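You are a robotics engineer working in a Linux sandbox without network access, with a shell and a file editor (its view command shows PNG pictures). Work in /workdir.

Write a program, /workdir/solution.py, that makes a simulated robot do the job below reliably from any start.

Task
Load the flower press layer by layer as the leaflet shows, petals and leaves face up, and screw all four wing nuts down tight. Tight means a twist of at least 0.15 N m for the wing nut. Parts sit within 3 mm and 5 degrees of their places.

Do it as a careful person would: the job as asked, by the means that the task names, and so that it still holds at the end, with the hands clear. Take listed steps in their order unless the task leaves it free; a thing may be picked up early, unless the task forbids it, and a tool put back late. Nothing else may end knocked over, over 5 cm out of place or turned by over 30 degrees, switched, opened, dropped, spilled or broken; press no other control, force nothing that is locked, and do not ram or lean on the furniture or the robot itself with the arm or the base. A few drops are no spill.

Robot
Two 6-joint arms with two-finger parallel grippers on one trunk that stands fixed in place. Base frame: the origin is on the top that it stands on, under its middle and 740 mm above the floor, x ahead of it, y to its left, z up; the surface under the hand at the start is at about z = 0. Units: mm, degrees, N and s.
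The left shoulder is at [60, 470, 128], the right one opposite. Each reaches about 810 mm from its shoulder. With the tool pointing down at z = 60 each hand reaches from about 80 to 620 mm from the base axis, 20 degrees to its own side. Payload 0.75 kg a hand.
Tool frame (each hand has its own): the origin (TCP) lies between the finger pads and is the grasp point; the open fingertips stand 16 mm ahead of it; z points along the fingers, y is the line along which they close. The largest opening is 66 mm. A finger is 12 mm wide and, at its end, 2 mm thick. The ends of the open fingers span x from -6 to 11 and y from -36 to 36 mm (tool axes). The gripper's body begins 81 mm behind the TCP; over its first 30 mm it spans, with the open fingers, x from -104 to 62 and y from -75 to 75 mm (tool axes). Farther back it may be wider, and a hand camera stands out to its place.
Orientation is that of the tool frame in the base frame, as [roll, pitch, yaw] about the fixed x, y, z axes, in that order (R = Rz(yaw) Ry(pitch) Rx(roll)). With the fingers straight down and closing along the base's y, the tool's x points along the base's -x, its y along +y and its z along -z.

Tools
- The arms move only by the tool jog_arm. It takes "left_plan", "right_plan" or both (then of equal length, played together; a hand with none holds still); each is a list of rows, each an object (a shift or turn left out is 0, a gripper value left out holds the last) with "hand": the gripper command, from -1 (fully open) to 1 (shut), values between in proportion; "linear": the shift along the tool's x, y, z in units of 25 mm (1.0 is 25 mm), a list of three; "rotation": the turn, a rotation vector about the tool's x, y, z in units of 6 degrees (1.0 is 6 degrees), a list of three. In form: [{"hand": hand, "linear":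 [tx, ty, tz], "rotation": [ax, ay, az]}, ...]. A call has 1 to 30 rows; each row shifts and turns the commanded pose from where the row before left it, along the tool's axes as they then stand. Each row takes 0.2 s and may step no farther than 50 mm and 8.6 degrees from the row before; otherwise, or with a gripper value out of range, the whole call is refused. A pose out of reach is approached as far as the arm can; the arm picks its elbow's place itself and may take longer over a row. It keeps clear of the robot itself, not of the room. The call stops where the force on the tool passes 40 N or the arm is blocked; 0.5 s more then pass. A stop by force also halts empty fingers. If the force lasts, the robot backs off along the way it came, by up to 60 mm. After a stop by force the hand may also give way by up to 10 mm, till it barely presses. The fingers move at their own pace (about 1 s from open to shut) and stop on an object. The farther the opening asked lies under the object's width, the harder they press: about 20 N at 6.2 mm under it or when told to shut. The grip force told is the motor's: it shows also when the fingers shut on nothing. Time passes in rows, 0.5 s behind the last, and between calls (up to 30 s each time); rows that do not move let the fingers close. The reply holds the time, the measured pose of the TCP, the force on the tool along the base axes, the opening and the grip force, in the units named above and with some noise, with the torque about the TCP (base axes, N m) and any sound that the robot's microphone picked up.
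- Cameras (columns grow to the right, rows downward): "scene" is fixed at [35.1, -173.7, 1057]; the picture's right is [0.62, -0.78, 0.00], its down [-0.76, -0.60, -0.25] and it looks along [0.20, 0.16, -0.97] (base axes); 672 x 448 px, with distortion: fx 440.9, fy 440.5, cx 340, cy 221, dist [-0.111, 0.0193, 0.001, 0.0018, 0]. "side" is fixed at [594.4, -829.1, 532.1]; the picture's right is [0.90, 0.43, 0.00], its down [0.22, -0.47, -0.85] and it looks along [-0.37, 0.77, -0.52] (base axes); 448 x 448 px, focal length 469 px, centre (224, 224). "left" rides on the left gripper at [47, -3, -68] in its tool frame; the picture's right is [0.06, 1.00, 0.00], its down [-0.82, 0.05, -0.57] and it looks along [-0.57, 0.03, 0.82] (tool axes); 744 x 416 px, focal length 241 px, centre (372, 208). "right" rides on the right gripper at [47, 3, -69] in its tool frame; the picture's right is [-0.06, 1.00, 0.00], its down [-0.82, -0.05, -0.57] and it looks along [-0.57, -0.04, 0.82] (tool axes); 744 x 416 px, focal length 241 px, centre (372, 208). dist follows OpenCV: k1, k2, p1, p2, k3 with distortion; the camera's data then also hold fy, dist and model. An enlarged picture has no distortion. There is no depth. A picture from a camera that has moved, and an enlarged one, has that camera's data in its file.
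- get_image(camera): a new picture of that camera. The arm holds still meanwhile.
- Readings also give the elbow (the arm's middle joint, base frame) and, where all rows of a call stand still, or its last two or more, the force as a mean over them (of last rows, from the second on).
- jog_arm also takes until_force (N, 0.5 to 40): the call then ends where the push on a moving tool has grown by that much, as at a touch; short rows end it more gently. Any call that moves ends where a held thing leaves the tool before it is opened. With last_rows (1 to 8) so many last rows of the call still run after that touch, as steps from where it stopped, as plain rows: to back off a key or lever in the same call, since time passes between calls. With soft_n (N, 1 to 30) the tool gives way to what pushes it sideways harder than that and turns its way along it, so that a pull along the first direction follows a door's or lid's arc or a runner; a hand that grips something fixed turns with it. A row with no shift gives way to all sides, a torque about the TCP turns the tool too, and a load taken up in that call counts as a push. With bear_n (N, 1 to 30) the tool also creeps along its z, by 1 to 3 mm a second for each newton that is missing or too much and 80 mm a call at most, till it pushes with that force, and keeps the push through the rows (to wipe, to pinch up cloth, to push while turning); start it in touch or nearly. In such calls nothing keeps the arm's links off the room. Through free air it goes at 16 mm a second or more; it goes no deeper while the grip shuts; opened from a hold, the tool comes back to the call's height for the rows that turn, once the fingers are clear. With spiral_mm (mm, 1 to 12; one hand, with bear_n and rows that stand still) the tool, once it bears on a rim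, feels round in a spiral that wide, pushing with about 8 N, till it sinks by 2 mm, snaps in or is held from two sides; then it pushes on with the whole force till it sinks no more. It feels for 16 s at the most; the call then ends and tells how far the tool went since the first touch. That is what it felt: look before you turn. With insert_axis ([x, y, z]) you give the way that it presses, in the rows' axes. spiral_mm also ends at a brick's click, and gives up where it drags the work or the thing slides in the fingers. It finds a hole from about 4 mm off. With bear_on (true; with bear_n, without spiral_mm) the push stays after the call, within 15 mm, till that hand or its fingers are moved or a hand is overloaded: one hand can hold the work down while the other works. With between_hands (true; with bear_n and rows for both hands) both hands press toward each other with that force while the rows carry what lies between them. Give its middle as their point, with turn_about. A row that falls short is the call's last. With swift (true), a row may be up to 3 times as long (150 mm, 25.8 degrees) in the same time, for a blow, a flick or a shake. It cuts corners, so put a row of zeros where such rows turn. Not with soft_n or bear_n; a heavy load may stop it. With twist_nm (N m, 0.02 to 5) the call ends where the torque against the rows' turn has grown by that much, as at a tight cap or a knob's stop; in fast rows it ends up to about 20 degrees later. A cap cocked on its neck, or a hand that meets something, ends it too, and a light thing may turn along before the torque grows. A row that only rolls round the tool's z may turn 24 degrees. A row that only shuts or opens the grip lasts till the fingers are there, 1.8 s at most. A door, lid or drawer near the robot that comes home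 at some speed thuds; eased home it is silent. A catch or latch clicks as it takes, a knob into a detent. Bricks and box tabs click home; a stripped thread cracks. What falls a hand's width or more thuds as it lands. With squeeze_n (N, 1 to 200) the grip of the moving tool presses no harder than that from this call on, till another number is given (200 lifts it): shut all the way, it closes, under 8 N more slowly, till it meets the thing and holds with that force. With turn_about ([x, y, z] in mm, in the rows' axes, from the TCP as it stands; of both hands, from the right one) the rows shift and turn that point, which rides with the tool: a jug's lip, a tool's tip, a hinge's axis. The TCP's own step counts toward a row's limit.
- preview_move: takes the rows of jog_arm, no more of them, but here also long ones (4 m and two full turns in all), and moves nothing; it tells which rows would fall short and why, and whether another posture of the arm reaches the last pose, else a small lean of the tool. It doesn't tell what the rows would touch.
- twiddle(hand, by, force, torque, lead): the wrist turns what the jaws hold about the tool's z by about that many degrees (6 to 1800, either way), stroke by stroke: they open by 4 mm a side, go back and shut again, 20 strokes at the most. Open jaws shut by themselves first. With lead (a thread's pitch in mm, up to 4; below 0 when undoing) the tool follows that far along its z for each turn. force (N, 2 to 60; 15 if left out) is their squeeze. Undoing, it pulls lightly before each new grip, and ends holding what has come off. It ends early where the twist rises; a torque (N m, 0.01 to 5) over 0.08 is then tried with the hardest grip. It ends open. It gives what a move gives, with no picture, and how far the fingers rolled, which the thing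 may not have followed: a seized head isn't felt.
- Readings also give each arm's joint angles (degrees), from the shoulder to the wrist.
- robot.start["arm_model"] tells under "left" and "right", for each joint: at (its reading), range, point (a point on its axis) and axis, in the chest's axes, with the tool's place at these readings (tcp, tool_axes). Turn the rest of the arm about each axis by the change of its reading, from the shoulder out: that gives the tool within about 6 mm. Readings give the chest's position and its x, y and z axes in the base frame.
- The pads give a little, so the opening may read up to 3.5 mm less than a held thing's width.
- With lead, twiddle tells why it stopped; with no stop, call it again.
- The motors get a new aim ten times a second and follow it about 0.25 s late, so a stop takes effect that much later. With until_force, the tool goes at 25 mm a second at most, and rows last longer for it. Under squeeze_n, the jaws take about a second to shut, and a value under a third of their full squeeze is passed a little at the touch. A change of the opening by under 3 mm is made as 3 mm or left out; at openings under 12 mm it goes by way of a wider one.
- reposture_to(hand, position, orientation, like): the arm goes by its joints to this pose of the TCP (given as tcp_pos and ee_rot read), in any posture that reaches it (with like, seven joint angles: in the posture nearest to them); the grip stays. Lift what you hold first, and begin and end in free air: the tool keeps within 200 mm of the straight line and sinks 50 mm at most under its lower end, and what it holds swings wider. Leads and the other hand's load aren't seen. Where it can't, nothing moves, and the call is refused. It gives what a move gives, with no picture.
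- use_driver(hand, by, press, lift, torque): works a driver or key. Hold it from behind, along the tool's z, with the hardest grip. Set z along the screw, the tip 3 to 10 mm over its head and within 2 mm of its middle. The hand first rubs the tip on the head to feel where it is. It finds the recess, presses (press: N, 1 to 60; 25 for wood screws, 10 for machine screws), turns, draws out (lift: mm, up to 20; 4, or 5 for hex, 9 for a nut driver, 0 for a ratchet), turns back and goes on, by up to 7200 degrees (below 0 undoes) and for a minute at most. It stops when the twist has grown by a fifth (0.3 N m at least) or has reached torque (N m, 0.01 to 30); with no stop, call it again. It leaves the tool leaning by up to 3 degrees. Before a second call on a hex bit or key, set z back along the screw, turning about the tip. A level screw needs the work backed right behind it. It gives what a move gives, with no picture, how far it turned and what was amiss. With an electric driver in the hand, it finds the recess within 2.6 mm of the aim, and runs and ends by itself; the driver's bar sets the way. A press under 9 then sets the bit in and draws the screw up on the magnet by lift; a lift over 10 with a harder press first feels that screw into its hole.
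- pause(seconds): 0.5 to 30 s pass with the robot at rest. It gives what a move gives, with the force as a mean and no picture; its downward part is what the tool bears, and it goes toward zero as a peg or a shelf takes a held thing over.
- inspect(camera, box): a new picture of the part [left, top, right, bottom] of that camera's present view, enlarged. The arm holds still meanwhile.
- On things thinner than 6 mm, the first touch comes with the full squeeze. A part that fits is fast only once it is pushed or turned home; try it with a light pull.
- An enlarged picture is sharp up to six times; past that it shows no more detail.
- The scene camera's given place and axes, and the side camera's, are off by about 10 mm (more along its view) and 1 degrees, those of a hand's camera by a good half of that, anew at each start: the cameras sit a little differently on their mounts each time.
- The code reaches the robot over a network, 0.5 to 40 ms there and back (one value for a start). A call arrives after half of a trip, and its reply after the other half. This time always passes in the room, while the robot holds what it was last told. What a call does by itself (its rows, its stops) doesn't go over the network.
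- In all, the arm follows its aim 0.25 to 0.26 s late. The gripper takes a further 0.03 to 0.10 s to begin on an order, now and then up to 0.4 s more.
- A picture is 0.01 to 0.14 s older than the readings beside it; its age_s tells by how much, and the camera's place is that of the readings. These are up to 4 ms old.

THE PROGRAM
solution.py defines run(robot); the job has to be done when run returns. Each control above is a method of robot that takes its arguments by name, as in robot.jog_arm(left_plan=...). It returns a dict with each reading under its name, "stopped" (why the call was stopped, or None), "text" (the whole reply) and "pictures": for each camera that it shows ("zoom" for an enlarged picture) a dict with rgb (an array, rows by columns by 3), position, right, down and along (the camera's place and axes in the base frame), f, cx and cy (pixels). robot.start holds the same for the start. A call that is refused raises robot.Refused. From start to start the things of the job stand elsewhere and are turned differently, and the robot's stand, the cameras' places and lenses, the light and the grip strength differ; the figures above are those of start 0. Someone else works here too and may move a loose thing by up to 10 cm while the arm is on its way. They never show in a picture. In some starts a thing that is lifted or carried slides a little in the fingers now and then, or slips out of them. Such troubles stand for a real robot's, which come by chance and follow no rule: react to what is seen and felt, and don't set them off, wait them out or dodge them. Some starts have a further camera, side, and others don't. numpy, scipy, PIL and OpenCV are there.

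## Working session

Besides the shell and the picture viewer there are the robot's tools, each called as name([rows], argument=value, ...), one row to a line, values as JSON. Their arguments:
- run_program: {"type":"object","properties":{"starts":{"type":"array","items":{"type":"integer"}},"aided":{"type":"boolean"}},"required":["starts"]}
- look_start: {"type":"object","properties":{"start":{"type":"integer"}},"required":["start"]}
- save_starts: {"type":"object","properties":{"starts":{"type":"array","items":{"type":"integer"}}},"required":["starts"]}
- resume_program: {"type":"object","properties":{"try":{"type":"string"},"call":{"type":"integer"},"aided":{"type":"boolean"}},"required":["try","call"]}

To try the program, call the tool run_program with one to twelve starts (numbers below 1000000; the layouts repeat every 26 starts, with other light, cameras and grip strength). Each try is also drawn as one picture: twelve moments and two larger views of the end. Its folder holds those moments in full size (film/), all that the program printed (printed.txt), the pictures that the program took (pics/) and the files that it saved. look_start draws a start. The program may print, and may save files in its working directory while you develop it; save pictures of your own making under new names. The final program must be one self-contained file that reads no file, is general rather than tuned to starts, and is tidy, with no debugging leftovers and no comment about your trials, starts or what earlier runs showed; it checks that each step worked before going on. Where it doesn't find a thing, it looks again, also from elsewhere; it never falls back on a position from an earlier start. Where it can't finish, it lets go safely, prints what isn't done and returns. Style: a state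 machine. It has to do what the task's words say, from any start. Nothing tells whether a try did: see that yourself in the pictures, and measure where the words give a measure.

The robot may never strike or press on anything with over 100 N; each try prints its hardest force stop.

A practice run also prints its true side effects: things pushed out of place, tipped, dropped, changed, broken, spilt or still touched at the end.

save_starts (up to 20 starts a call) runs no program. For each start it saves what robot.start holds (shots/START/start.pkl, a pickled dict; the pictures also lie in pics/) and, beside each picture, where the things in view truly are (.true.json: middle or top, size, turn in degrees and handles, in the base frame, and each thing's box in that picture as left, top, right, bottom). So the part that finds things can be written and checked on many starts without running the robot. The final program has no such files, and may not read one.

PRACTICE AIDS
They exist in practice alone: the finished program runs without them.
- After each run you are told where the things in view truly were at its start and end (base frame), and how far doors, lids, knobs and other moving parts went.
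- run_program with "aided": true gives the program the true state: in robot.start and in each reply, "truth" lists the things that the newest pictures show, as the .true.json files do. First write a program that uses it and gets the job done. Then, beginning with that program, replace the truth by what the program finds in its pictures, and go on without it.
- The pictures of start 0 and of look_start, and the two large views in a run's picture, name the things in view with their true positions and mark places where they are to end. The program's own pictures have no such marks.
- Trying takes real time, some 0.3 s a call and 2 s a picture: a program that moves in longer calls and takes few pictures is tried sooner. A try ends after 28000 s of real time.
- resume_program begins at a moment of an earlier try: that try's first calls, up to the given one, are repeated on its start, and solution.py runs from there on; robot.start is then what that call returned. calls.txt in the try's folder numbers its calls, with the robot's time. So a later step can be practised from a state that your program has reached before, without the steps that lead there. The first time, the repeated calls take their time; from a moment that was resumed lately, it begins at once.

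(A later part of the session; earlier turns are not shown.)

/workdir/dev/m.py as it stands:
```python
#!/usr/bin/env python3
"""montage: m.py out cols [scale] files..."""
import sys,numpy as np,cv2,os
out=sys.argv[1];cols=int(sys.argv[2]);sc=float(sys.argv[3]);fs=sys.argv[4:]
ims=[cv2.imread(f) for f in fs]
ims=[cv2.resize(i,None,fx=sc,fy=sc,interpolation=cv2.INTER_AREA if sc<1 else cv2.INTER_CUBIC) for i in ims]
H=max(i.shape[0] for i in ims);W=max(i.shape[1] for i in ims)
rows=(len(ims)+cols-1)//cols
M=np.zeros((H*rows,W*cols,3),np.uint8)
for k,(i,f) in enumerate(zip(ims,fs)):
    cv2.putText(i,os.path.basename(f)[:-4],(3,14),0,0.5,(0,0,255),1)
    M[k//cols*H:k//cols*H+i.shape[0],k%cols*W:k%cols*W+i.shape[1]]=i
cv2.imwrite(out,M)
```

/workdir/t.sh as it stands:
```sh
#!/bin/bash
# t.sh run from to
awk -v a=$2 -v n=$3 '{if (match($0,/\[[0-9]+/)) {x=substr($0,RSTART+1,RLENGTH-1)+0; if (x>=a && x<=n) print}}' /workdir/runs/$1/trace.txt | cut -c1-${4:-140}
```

```bash
cd /workdir; python3 - <<'EOF'
import cv2,numpy as np,glob
R=[]
for d in glob.glob('shots/*'):
    n=int(d.split('/')[1])
    for side in('left','right'):
        im=cv2.imread(f'{d}/pics/000_{side}.png'); x=im[:200].reshape(-1,3).astype(float)
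        red=np.log(x[:,2]+12)-np.log(x[:,1]+12); m=x[red<np.percentile(red,20)+0.05]
        g=cv2.cvtColor(im,cv2.COLOR_BGR2GRAY).astype(np.float32)
        noise=np.median(abs(g-cv2.medianBlur(g,3))[:200])
        R.append((np.median(m[:,1]),n,side,np.median(m,0)[::-1],np.std((g-cv2.GaussianBlur(g,(0,0),1))[300:380,20:120]),np.percentile(abs(cv2.Laplacian(cv2.GaussianBlur(g,(0,0),.6),-1)),99.7)/np.median(m[:,1]),im))
R.sort(key=lambda r:r[0])
print([int(r[0]) for r in R])
for r in R[:5]+R[-8:]: print(r[1:6])
S=sorted(R,key=lambda r:r[5]); print('blurriest',[(r[1],r[2],round(r[5],3)) for r in S[:8]],'median',S[len(S)//2][5])
sel=R[:3]+R[-6:]+S[:3]
ims=[]
for r in sel:
    im=cv2.resize(r[6],(496,277)); cv2.putText(im,f'{r[1]} {r[2]}',(5,25),0,.8,(0,0,255),2); ims.append(im)
cv2.imwrite('v/a.jpg',np.vstack([np.hstack(ims[i:i+3]) for i in range(0,12,3)]))
EOF
python3 dev/m.py v/b.jpg 2 1 runs/051_start10/ov/0296_card.jpg runs/051_start10/ov/0298_card.jpg runs/051_start10/ov/0287_green_blotter.jpg runs/051_start10/ov/0321_card.jpg; awk '$1>=287 && $1<=290' runs/051_start10/log.txt | cut -c1-400
```

```text
[107, 121, 129, 129, 131, 132, 134, 134, 138, 142, 142, 143, 143, 145, 146, 146, 146, 147, 148, 148, 148, 149, 150, 151, 152, 152, 153, 153, 154, 154, 154, 154, 155, 155, 156, 157, 157, 158, 158, 158, 159, 159, 159, 160, 161, 161, 161, 162, 163, 163, 163, 164, 164, 165, 165, 165, 166, 166, 168, 168, 169, 169, 170, 170, 171, 171, 171, 171, 172, 172, 172, 172, 173, 173, 174, 174, 175, 175, 175, 175, 176, 176, 176, 177, 177, 180, 180, 180, 181, 181, 181, 182, 182, 183, 183, 184, 184, 185, 186, 186, 187, 187, 187, 188, 191, 192, 192, 192, 192, 192, 193, 194, 194, 195, 195, 199, 200, 202, 202, 203, 204, 204, 205, 206, 206, 208, 209, 210, 214, 214, 218, 254]
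(128, 'right', array([ 85., 107.,  97.]), np.float32(7.137343), np.float64(0.7765872277946115))
(16, 'left', array([ 93., 121., 108.]), np.float32(9.4534), np.float64(0.5298397600158187))
(119, 'right', array([ 98., 129., 121.]), np.float32(1.5816295), np.float64(0.24114225816357043))
(18, 'left', array([ 99., 129., 115.]), np.float32(5.1581907), np.float64(0.7002568207969961))
(124, 'right', array([105., 131., 118.]), np.float32(3.124723), np.float64(0.24805290280407621))
(20, 'left', array([160., 206., 198.]), np.float32(5.3607545), np.float64(0.3606859596030226))
(115, 'left', array([164., 208., 192.]), np.float32(3.7956922), np.float64(0.22182886417095476))
(5, 'right', array([168., 209., 189.]), np.float32(12.124263), np.float64(0.5809768238706452))
(105, 'left', array([172., 210., 178.]), np.float32(6.6609335), np.float64(0.29074109395345055))
(106, 'left', array([164., 214., 201.]), np.float32(2.988445), np.float64(0.432656332711193))
(117, 'left', array([165., 214., 198.]), np.float32(2.805887), np.float64(0.24958432277786397))
(127, 'right', array([172., 218., 197.]), np.float32(1.6569684), np.float64(0.3224785481024226))
(6, 'left', array([220., 254., 231.]), np.float32(8.449936), np.float64(0.29125967551404097))
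blurriest [(125, 'left', np.float64(0.171)), (112, 'left', np.float64(0.184)), (25, 'right', np.float64(0.187)), (114, 'right', np.float64(0.189)), (14, 'right', np.float64(0.203)), (134, 'right', np.float64(0.203)), (137, 'right', np.float64(0.206)), (4, 'left', np.float64(0.211))] median 0.4004173068051839
287 get_image 488.8 left 0 {}      
288 jog_arm 490.9 left 7 {} [424.3, 364.9, 141.4] [12.9, 21.9, 0.0, 80.0, 6.2, 102.4, 8.3] [2.0, -1.0, -4.4] [-0.1, -0.17, 0.04] 59.6 4.7
289 jog_arm 495.6 left 21 {} [141.0, 9.4, 135.3] [73.1, 14.7, 0.0, 90.9, 18.5, 63.1, 123.2] [0.3, -0.4, -1.6] [-0.15, 0.03, 0.04] 40.3 0.0 stopped in row 18 (left hand): the held thing left the tool; the commanded pose is now the measured one
290 jog_arm 496.8 left 1 {} [139.9, 9.7, 135.7] [73.1, 14.7, 0.0, 90.9, 18.8, 63.3, 123.2] [-1.3, 2.5, -1.0] [-0.13, -0.17, 0.07] 65.9 0.0
```

View /workdir/v/a.jpg

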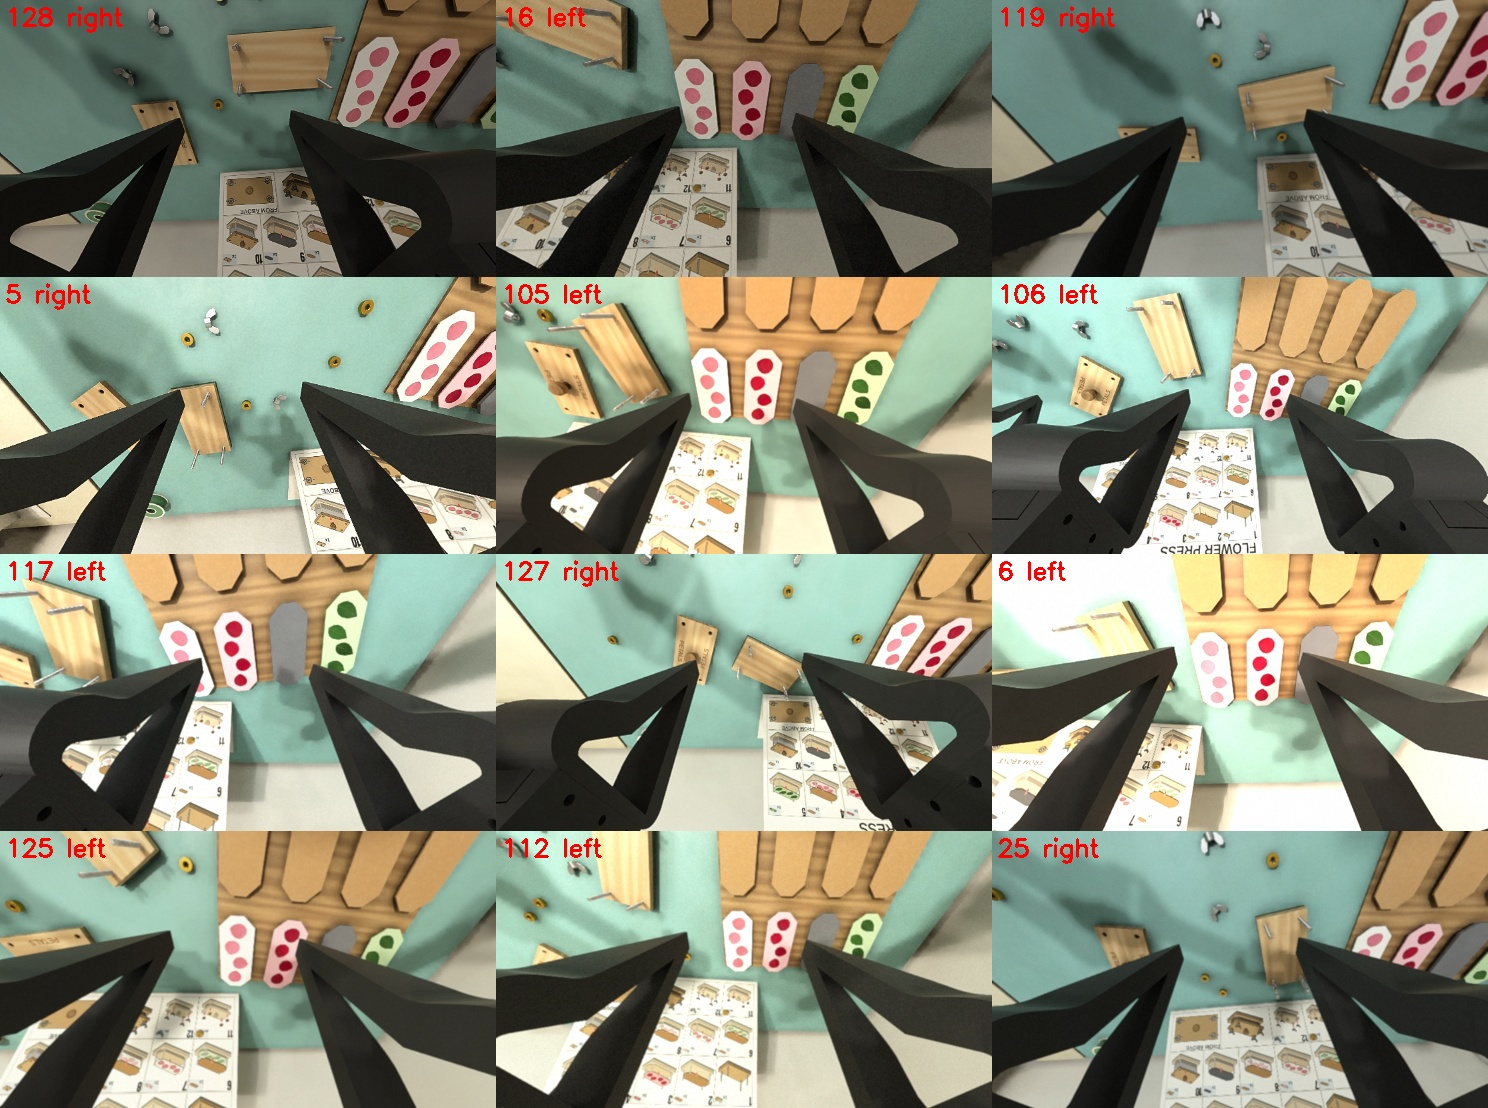

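View /workdir/v/b.jpg

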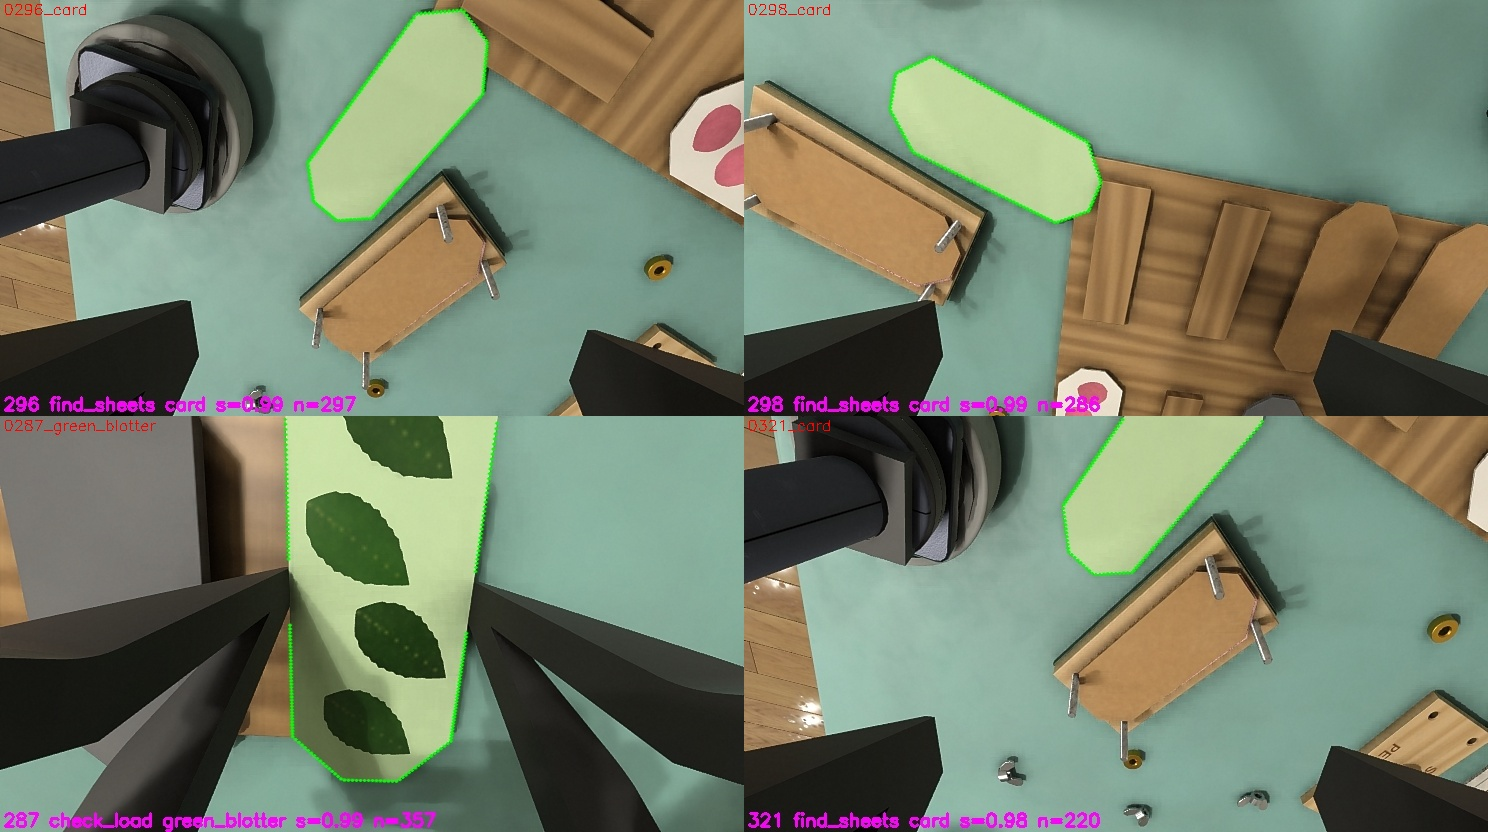

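```bash
cd /workdir; ./t.sh 051_start11 1 135 200 | cut -c1-200
```

```text
[2 0s] == PREPARE right L0 C0 N0 
    [5] prepare fingers s=0.99 n=155 (288.5 -513.8 262.3 y-179.8 t179.4) 
    [9] prepare fingers s=0.47 n=179 (336.2 468.7 253.3 y179.4 t179.8) 
[10 13s] == FIND_PRESS right L0 C0 N0 
    [13] find_press press s=0.89 n=588 (290.2 -30.8 -5.9 y25.2 t4.9) 
    [13] find_press top_board s=0.86 n=445 (290.6 -32.0 5.3 y25.3 t4.9) 
[13 17s] == CALIBRATE right L0 C0 N0 (335.7 -56.9 0.0 y23.5 t0.0)
    [15] calibrate press s=0.94 n=545 (334.4 -55.6 3.4 y23.9 t0.1) 
    [17] calibrate press s=0.80 n=561 (332.1 -47.8 -4.7 y25.7 t1.8) 
    [19] calibrate press s=0.85 n=565 (328.6 -46.0 -4.8 y26.4 t1.6) 
    [21] calibrate press s=0.90 n=603 (331.7 -36.0 0.6 y24.3 t0.2) 
    [23] calibrate press s=0.90 n=427 (330.1 -33.4 1.2 y24.2 t0.3) 
    [25] calibrate press s=0.94 n=397 (330.5 -33.4 0.6 y24.3 t0.3) 
    [28] calibrate press s=0.97 n=319 (329.1 -33.4 -1.3 y24.1 t0.3) 
    [31] calibrate press s=0.46 n=358 (334.0 -32.0 -0.2 y24.2 t0.3) 
[31 68s] !! TROUBLE the views of the base do not agree
[31 68s] misfits [ 1. 69. 59.  6.  6.  9.  3.  8.] [-0.   -0.06  0.15 -3.59 -1.8  -0.07  0.    0.04 -0.06  0.06 -0.18 -0.   -5.64  0.13  5.3  -0.01 -0.   -0.    0.   -0.   -0.43]
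[31 68s] == RECOVER right L0 C0 N0 (335.7 -56.9 0.0 y23.5 t0.0)
[32 69s] == FIND_PRESS right L0 C0 N0 (335.7 -56.9 0.0 y23.5 t0.0)
    [35] find_press press s=0.91 n=541 (329.6 -34.7 0.8 y24.2 t0.1) 
    [35] find_press top_board s=0.80 n=437 (329.3 -34.8 10.7 y24.3 t0.4) 
[35 72s] == CALIBRATE right L0 C0 N0 (329.5 -34.7 0.0 y24.2 t0.0)
    [37] calibrate press s=0.82 n=562 (329.6 -34.4 0.1 y24.1 t0.2) 
    [39] calibrate press s=0.96 n=422 (330.4 -34.2 0.5 y24.2 t0.4) 
[39 83s] misfits [ 2. 69. 59.  6.  6.  7.  5.  9.  3.  2.  5.] [-0.    0.03  0.02 -3.6  -1.74 -0.1   0.    0.05 -0.05 -0.01 -0.17 -0.   -5.71  0.2   5.35 -0.01 -0.   -0.    0.   -0.   -0.39]
[39 83s] == SURVEY right L0 C0 N0 (330.0 -34.5 0.0 y24.2 t0.0)
    [42] find_board top_board s=0.96 n=304 (372.5 -212.7 -0.2 y63.6 t0.1) 
    [43] fit_small_part wing_nut s=0.78 n=143 (218.0 -251.4 6.7 y7.5 t86.7) 
    [44] fit_small_part collar s=0.87 n=163 (267.0 -215.9 -0.4 y-0.0 t0.1) 
    [45] fit_small_part wing_nut s=0.77 n=127 (274.9 -410.1 7.1 y103.7 t90.7) 
    [46] fit_small_part wing_nut s=0.83 n=154 (357.3 -379.7 6.7 y-158.5 t91.0) 
    [47] fit_small_part collar s=0.22 n=47 (464.3 -83.5 9.2 y70.5 t92.9) 
    [54] fit_small_part collar s=0.71 n=148 (470.5 -381.9 -0.8 y-0.0 t0.1) 
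    [61] fit_small_part collar s=0.94 n=193 (101.2 -255.3 -0.2 y0.0 t0.1) 
    [64] fit_small_part wing_nut s=0.72 n=109 (151.3 -166.8 7.2 y20.4 t90.5) 
[64 116s] parts top board(372.6 -212.7 -0.2 y63.6 t0.0) wing nut(218.0 -251.4 6.7 y7.5 t86.7) collar(267.0 -215.9 -0.4 y-0.0 t0.1) wing nut(274.9 -410.1 7.1 y103.7 t90.7) wing nut(357.3 -379.7 6.7 y-1
[64 116s] == MOVE_PRESS right L0 C0 N0 (330.0 -34.5 0.0 y24.2 t0.0)
    [66] sight press s=0.86 n=491 (329.6 -34.0 -0.2 y24.4 t0.2) 
    [72] sight press s=0.89 n=482 (329.6 -33.8 0.0 y24.3 t0.1) 
    [73] sight press s=0.87 n=482 (329.6 -33.8 0.0 y24.3 t0.2) 
[86 151s] == FIND_PRESS right L0 C0 N0 (238.4 -51.7 0.0 y-18.7 t0.0)
    [90] find_press press s=0.82 n=578 (245.7 -48.3 0.5 y-27.1 t0.1) 
    [90] find_press top_board s=0.63 n=415 (247.8 -44.4 -0.3 y-27.0 t0.2) 
[91 164s] == CALIBRATE left L0 C0 N0 (245.7 -48.2 0.0 y-27.1 t0.0)
    [93] calibrate press s=0.18 n=425 (241.2 -16.7 -4.3 y-24.9 t4.8) 
    [95] calibrate press s=0.14 n=454 (235.7 -20.4 -5.3 y-25.8 t3.8) 
    [97] calibrate press s=0.20 n=559 (272.5 -24.7 -16.2 y-23.1 t1.2) 
[97 177s] !! TROUBLE the views of the base do not agree
[97 177s] misfits [ 2. 69. 59.  6.  6.  7.  5. 10.  2.  2.  5.  1.] [0. 0. 0. 0. 0. 0. 0. 0. 0. 0. 0. 0. 0. 0. 0. 0. 0. 0. 0. 0. 0.]
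[97 177s] == RECOVER left L0 C0 N0 (245.7 -48.2 0.0 y-27.1 t0.0)
[98 178s] == FIND_PRESS left L0 C0 N0 (245.7 -48.2 0.0 y-27.1 t0.0)
    [101] find_press press s=0.22 n=602 (345.1 -158.9 -14.9 y-115.1 t5.1) 
    [102] find_press press s=0.95 n=452 (221.1 -5.6 -3.7 y-25.3 t3.5) 
    [102] find_press top_board s=0.51 n=458 (221.4 -5.5 7.3 y-25.3 t4.8) 
[102 180s] == CALIBRATE left L0 C0 N0 (242.9 -32.8 0.0 y-25.4 t0.0)
    [104] calibrate press s=0.85 n=583 (243.3 -31.8 1.2 y-25.2 t0.6) 
    [106] calibrate press s=0.90 n=474 (253.5 -30.2 -0.5 y-24.4 t0.9) 
    [108] calibrate press s=0.94 n=279 (248.2 -39.3 -0.9 y-25.5 t0.1) 
    [111] calibrate press s=0.90 n=527 (250.3 -39.3 0.3 y-25.1 t0.4) 
    [113] calibrate press s=0.96 n=407 (249.9 -39.2 -0.3 y-25.1 t0.3) 
    [116] calibrate press s=0.83 n=568 (250.4 -39.2 -0.1 y-25.0 t0.1) 
    [118] calibrate press s=0.95 n=433 (248.8 -38.7 -0.3 y-25.2 t0.1) 
[118 224s] misfits [ 2. 69. 59.  6.  6.  7.  5. 10.  2.  2.  5.  1.  4.  3.  4.  2.  3.  3.  2.  2.] [ 0.   -0.09 -0.18 -1.65 -3.61 -0.12  0.    0.06 -0.02 -0.07 -0.07  0.    2.2  -0.91 10.11  0.   -0
[119 230s] == SURVEY right L0 C0 N0 (249.2 -38.2 0.0 y-25.3 t0.0)
    [121] find_board top_board s=0.95 n=303 (372.5 -213.1 -0.3 y63.6 t0.1) 
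    [122] fit_small_part wing_nut s=0.87 n=142 (218.0 -251.5 6.9 y6.8 t88.2) 
    [123] fit_small_part collar s=0.86 n=164 (266.7 -216.2 -0.3 y0.0 t0.1) 
    [124] fit_small_part wing_nut s=0.85 n=124 (274.7 -410.8 6.9 y104.0 t90.7) 
    [125] fit_small_part wing_nut s=0.88 n=147 (356.9 -380.4 6.8 y-159.4 t90.7) 
    [126] fit_small_part collar s=0.86 n=110 (471.0 -84.2 -0.2 y-0.0 t0.1) 
    [129] fit_small_part wing_nut s=0.35 n=103 (319.3 -99.6 10.5 y104.2 t118.6) 
    [130] fit_small_part wing_nut s=0.35 n=138 (356.2 -42.0 10.7 y-52.7 t120.7) 
    [135] fit_small_part collar s=0.76 n=150 (470.3 -381.5 -0.7 y0.0 t0.0) 
```

```bash
cd /workdir; R=runs/051_start11/ov; python3 dev/m.py v/a.jpg 3 0.67 $R/0005_* $R/0009_* $R/0013_press.jpg $R/0015_* $R/0017_* $R/0019_* $R/0031_* $R/0093_* $R/0095_* $R/0097_* $R/0102_press.jpg $R/0047_*; grep -h "TROUBLE\|^\[.*==" runs/051_start11/trace.txt | awk '{print $1,$3,$4,$5,$6,$7,$8,$9,$10,$11,$12}' | sed -n 22,90p | grep -B1 TROUBLE
```

```text
[334 == LAY_LAYER left L4 C0 N0 (249.1 -37.7 -0.4 y-25.3
[363 !! TROUBLE the card hangs aslant in the fingers 
--
[518 == SIGHT_PRESS left L6 C0 N0 (249.0 -37.7 -0.4 y-25.3
[522 !! TROUBLE the card does not lie in its place
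--
[583 == SIGHT_PRESS right L8 C0 N0 (249.1 -37.9 -0.3 y-25.3
[586 !! TROUBLE the press is not where it was 
--
[722 == SET_COLLAR right L9 C2 N0 (245.5 -48.2 0.7 y-27.0
[765 !! TROUBLE the collar hangs aslant in the fingers 
--
[903 == START_NUT right L9 C4 N0 (245.4 -48.7 -0.2 y-27.4
[906 !! TROUBLE the wing nut is not where it was
--
[1278 == START_NUT right L9 C4 N3 (243.7 -48.2 1.4 y-26.8
[1316 !! TROUBLE stopped in row 3 (right hand): the held
```

View /workdir/v/a.jpg

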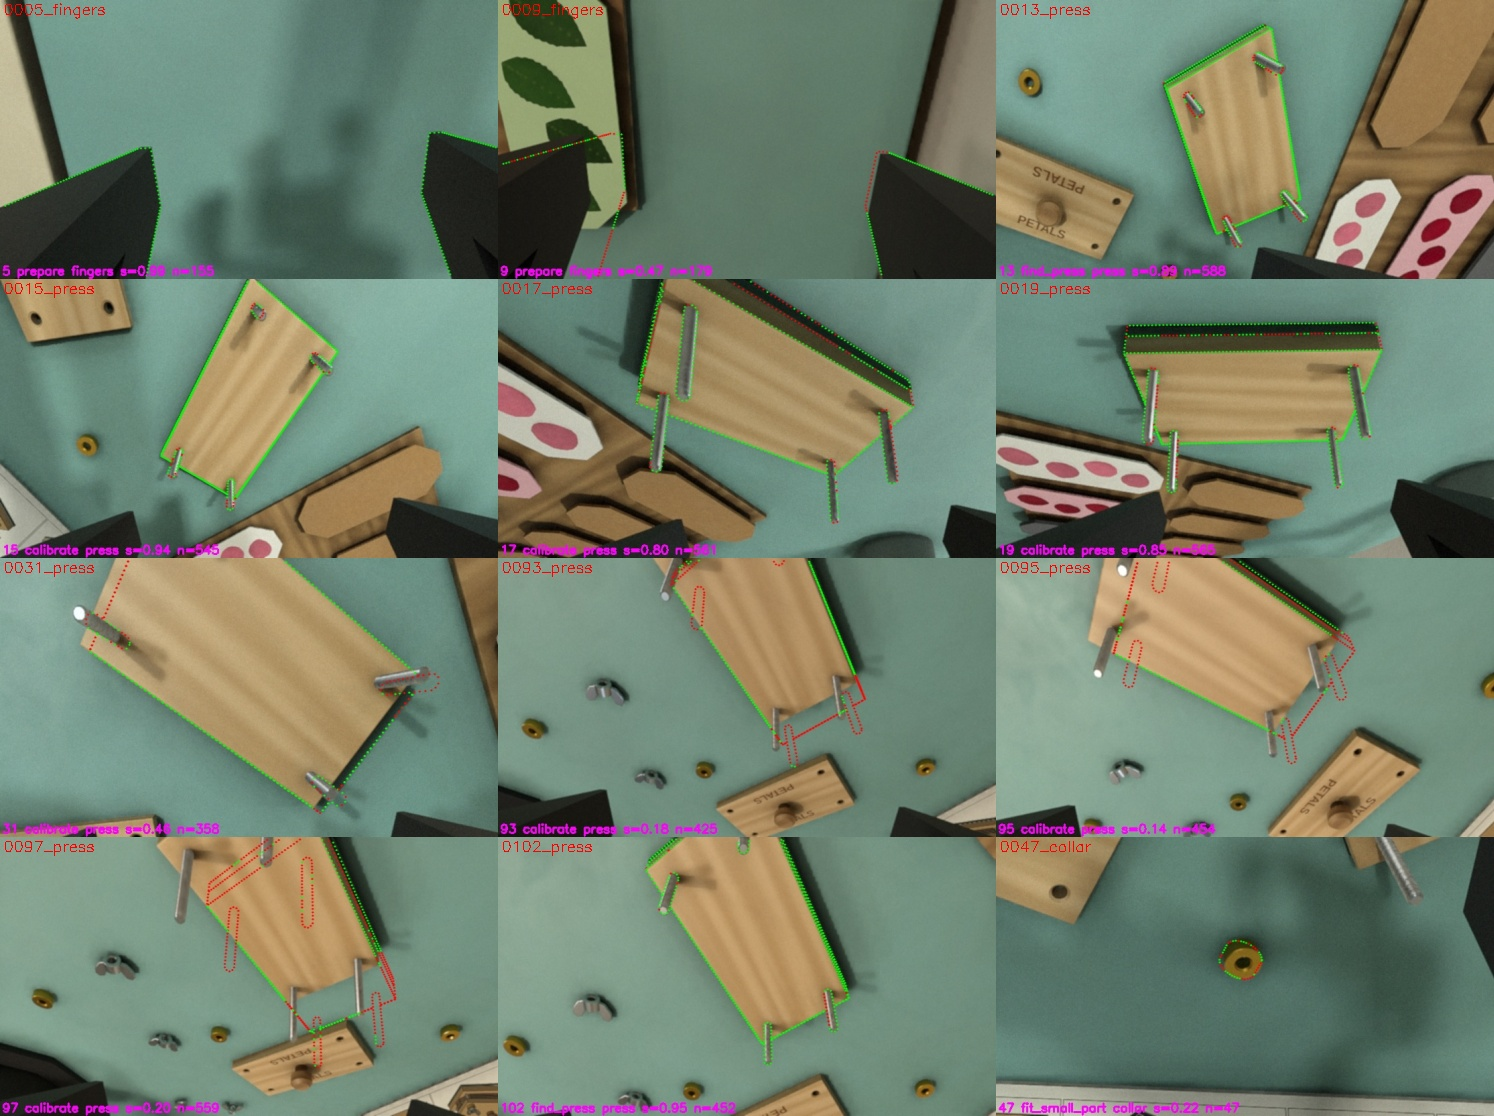

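```bash
cd /workdir; ./t.sh 051_start11 345 372 150; echo ...; ./t.sh 051_start11 498 556 150 | grep -v find_sheets; echo ...; ./t.sh 051_start11 730 770 150;  echo ...; ./t.sh 051_start11 1285 1316 150
```

```text
    [348] check_load card s=0.99 n=360 (264.5 301.5 31.2 y1.9 t0.6) 
    [352] check_load card s=0.97 n=360 (289.2 58.9 96.8 y154.5 t0.8) 
    [353] lay_layer press s=0.95 n=257 (249.9 -38.7 0.1 y-25.3 t0.1) 
    [355] check_load card s=0.92 n=360 (247.7 -29.7 97.6 y154.7 t0.6) 
    [359] check_load card s=0.98 n=360 (249.4 -38.2 79.8 y154.6 t0.6) 
    [361] check_load card s=0.99 n=354 (248.9 -38.3 65.3 y154.6 t3.0) 
    [363] check_load card s=0.96 n=343 (249.2 -34.8 80.3 y155.2 t10.1) 
[363 644s] !! TROUBLE the card hangs aslant in the fingers
[363 644s] == RECOVER left L4 C0 N0 (249.1 -37.7 -0.4 y-25.3 t0.0)
[372 667s] == FIND_PRESS left L4 C0 N0 (249.1 -37.7 -0.4 y-25.3 t0.0)
...
    [500] check_load card s=0.97 n=354 (267.1 303.0 32.3 y2.1 t1.2) 
    [503] check_load card s=0.93 n=354 (291.6 57.5 98.2 y-25.0 t1.1) 
    [504] lay_layer press s=0.80 n=144 (250.0 -38.9 -0.0 y-25.3 t0.2) 
    [506] check_load card s=0.94 n=353 (250.1 -33.1 95.5 y-25.4 t1.4) 
    [513] check_load card s=0.99 n=355 (248.7 -37.5 80.9 y-25.7 t0.2) 
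    [515] check_load card s=0.99 n=354 (249.2 -38.1 61.5 y-25.2 t0.5) 
[518 904s] == SIGHT_PRESS left L6 C0 N0 (249.0 -37.7 -0.4 y-25.3 t0.0)
    [521] sight_press card s=0.39 n=437 (250.8 -37.0 36.0 y-25.2 t0.3) 
    [522] sight press s=0.78 n=358 (249.2 -38.0 -0.3 y-25.3 t0.1) 
[522 906s] !! TROUBLE the card does not lie in its place
[522 906s] == RECOVER left L6 C0 N0 (249.0 -37.9 -0.3 y-25.3 t0.0)
[524 909s] == FIND_PRESS left L6 C0 N0 (249.0 -37.9 -0.3 y-25.3 t0.0)
    [528] find_press press s=0.82 n=543 (248.9 -38.0 0.1 y-25.3 t0.2) 
[528 917s] == SURVEY left L6 C0 N0 (248.9 -38.0 0.0 y-25.3 t0.0)
[542 946s] parts pad(443.8 301.0 16.3 y-0.1 t0.4)
[542 946s] == SIGHT_PRESS left L6 C0 N0 (248.9 -38.0 0.0 y-25.3 t0.0)
    [545] sight_press card s=0.96 n=462 (250.0 -39.6 38.0 y-24.1 t1.4) 
    [546] sight press s=0.82 n=388 (249.2 -37.9 -0.1 y-25.3 t0.0) 
[546 959s] == LAY_LAYER left L7 C0 N0 (249.2 -37.8 -0.1 y-25.3 t0.0)
    [548] pick pad s=0.97 n=439 (444.0 300.1 16.5 y0.2 t0.3) 
    [551] pick pad s=0.99 n=449 (443.9 300.3 16.7 y0.2 t0.3) 
[554 972s]    creep 3 calls, miss [0.62 0.47 0.32]
...
[732 1233s]    creep 3 calls, miss [ 0.02 -0.35  0.55]
    [736] check_load collar s=0.79 n=193 (100.8 -255.1 17.3 y-0.4 t7.2) 
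    [739] check_load collar s=0.66 n=195 (310.1 -56.1 120.1 y62.7 t0.1) 
    [740] sight press s=0.92 n=205 (245.0 -48.8 0.8 y-26.9 t0.2) 
    [744] sight press s=0.93 n=192 (244.9 -48.8 0.8 y-27.0 t0.2) 
    [745] spot_stud stud s=0.85 n=43 (313.7 -51.3 0.8 y-27.0 t0.0) 
    [746] check_load collar s=0.65 n=181 (312.8 -51.9 106.5 y63.0 t0.5) 
    [754] check_load collar s=0.75 n=154 (316.3 -45.5 61.6 y63.0 t0.9) 
    [758] check_load collar s=0.64 n=156 (314.6 -54.7 109.2 y62.8 t25.8) 
    [759] sight press s=0.92 n=212 (244.6 -49.5 0.8 y-27.4 t0.3) 
    [763] sight press s=0.91 n=208 (244.6 -49.6 0.5 y-27.4 t0.4) 
    [764] spot_stud stud s=0.63 n=62 (313.4 -52.8 0.5 y-27.4 t0.0) 
    [765] check_load collar s=0.71 n=174 (313.8 -54.3 104.5 y61.9 t23.5) 
[765 1280s] !! TROUBLE the collar hangs aslant in the fingers
[765 1280s] == RECOVER right L9 C2 N0 (244.9 -49.1 0.5 y-27.4 t0.0)
...
    [1286] pick wing_nut s=0.84 n=279 (114.3 -158.5 0.8 y99.5 t1.0) 
[1290 2213s]    creep 4 calls, miss [ 0.03 -1.25 -0.38]
    [1294] check_load wing_nut s=0.89 n=196 (111.7 -161.9 13.4 y98.8 t2.1) 
    [1299] check_load wing_nut s=0.90 n=179 (178.6 -50.4 122.7 y-155.8 t2.0) 
    [1300] sight press s=0.93 n=105 (244.9 -48.7 1.2 y-27.4 t0.2) 
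    [1304] sight press s=0.96 n=86 (245.2 -49.0 0.8 y-27.4 t0.2) 
    [1305] spot_stud stud s=0.75 n=36 (178.4 -45.0 0.8 y-27.4 t0.0) 
    [1306] check_load wing_nut s=0.96 n=179 (177.3 -44.6 105.9 y-157.4 t0.4) 
    [1314] start_nut wing_nut s=0.88 n=260 (175.4 -47.6 71.0 y119.9 t1.6) 
[1316 2263s] !! TROUBLE stopped in row 3 (right hand): the held thing left the tool; the commanded pose is now the measured one
[1316 2263s] == RECOVER right L9 C4 N3 (245.1 -48.8 0.8 y-27.4 t0.0)
```

```bash
cd /workdir; ls; wc -l src/*.py; cat mk.sh; ls runs | tail -20
```

```text
__pycache__
a2.py
a3.py
dev
lay.py
mk.sh
mont.py
pics
runs
shots
solution.py
src
start0
t.sh
t1.py
t2.py
t3.py
t4.py
t5.py
t6.py
t7.py
t8.py
t9.py
tmp.py
tr.py
v
   148 src/a_geometry.py
   247 src/b_things.py
   175 src/c_shot.py
   152 src/d_kin.py
    86 src/e_a_room.py
   302 src/e_b_arm.py
   137 src/f_find.py
   110 src/g_plan.py
   771 src/h_job.py
  2128 total
#!/bin/bash
# usage: mk.sh [python lines appended]   |  mk.sh final
cd /workdir
if [ "$1" = final ]; then cat src/*.py > solution.py; else (cat src/*.py dev/h.py dev/hook.py; for l in "$@"; do echo "$l"; done) > solution.py; fi
python3 -m py_compile solution.py && wc -l solution.py
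048_start3
048_start4
048_start5
048_start7
048_start9
049_start9
050_start9
051_start0
051_start1
051_start10
051_start11
051_start12
051_start15
051_start22
051_start25
051_start3
051_start4
051_start6
051_start9
052_start4
```

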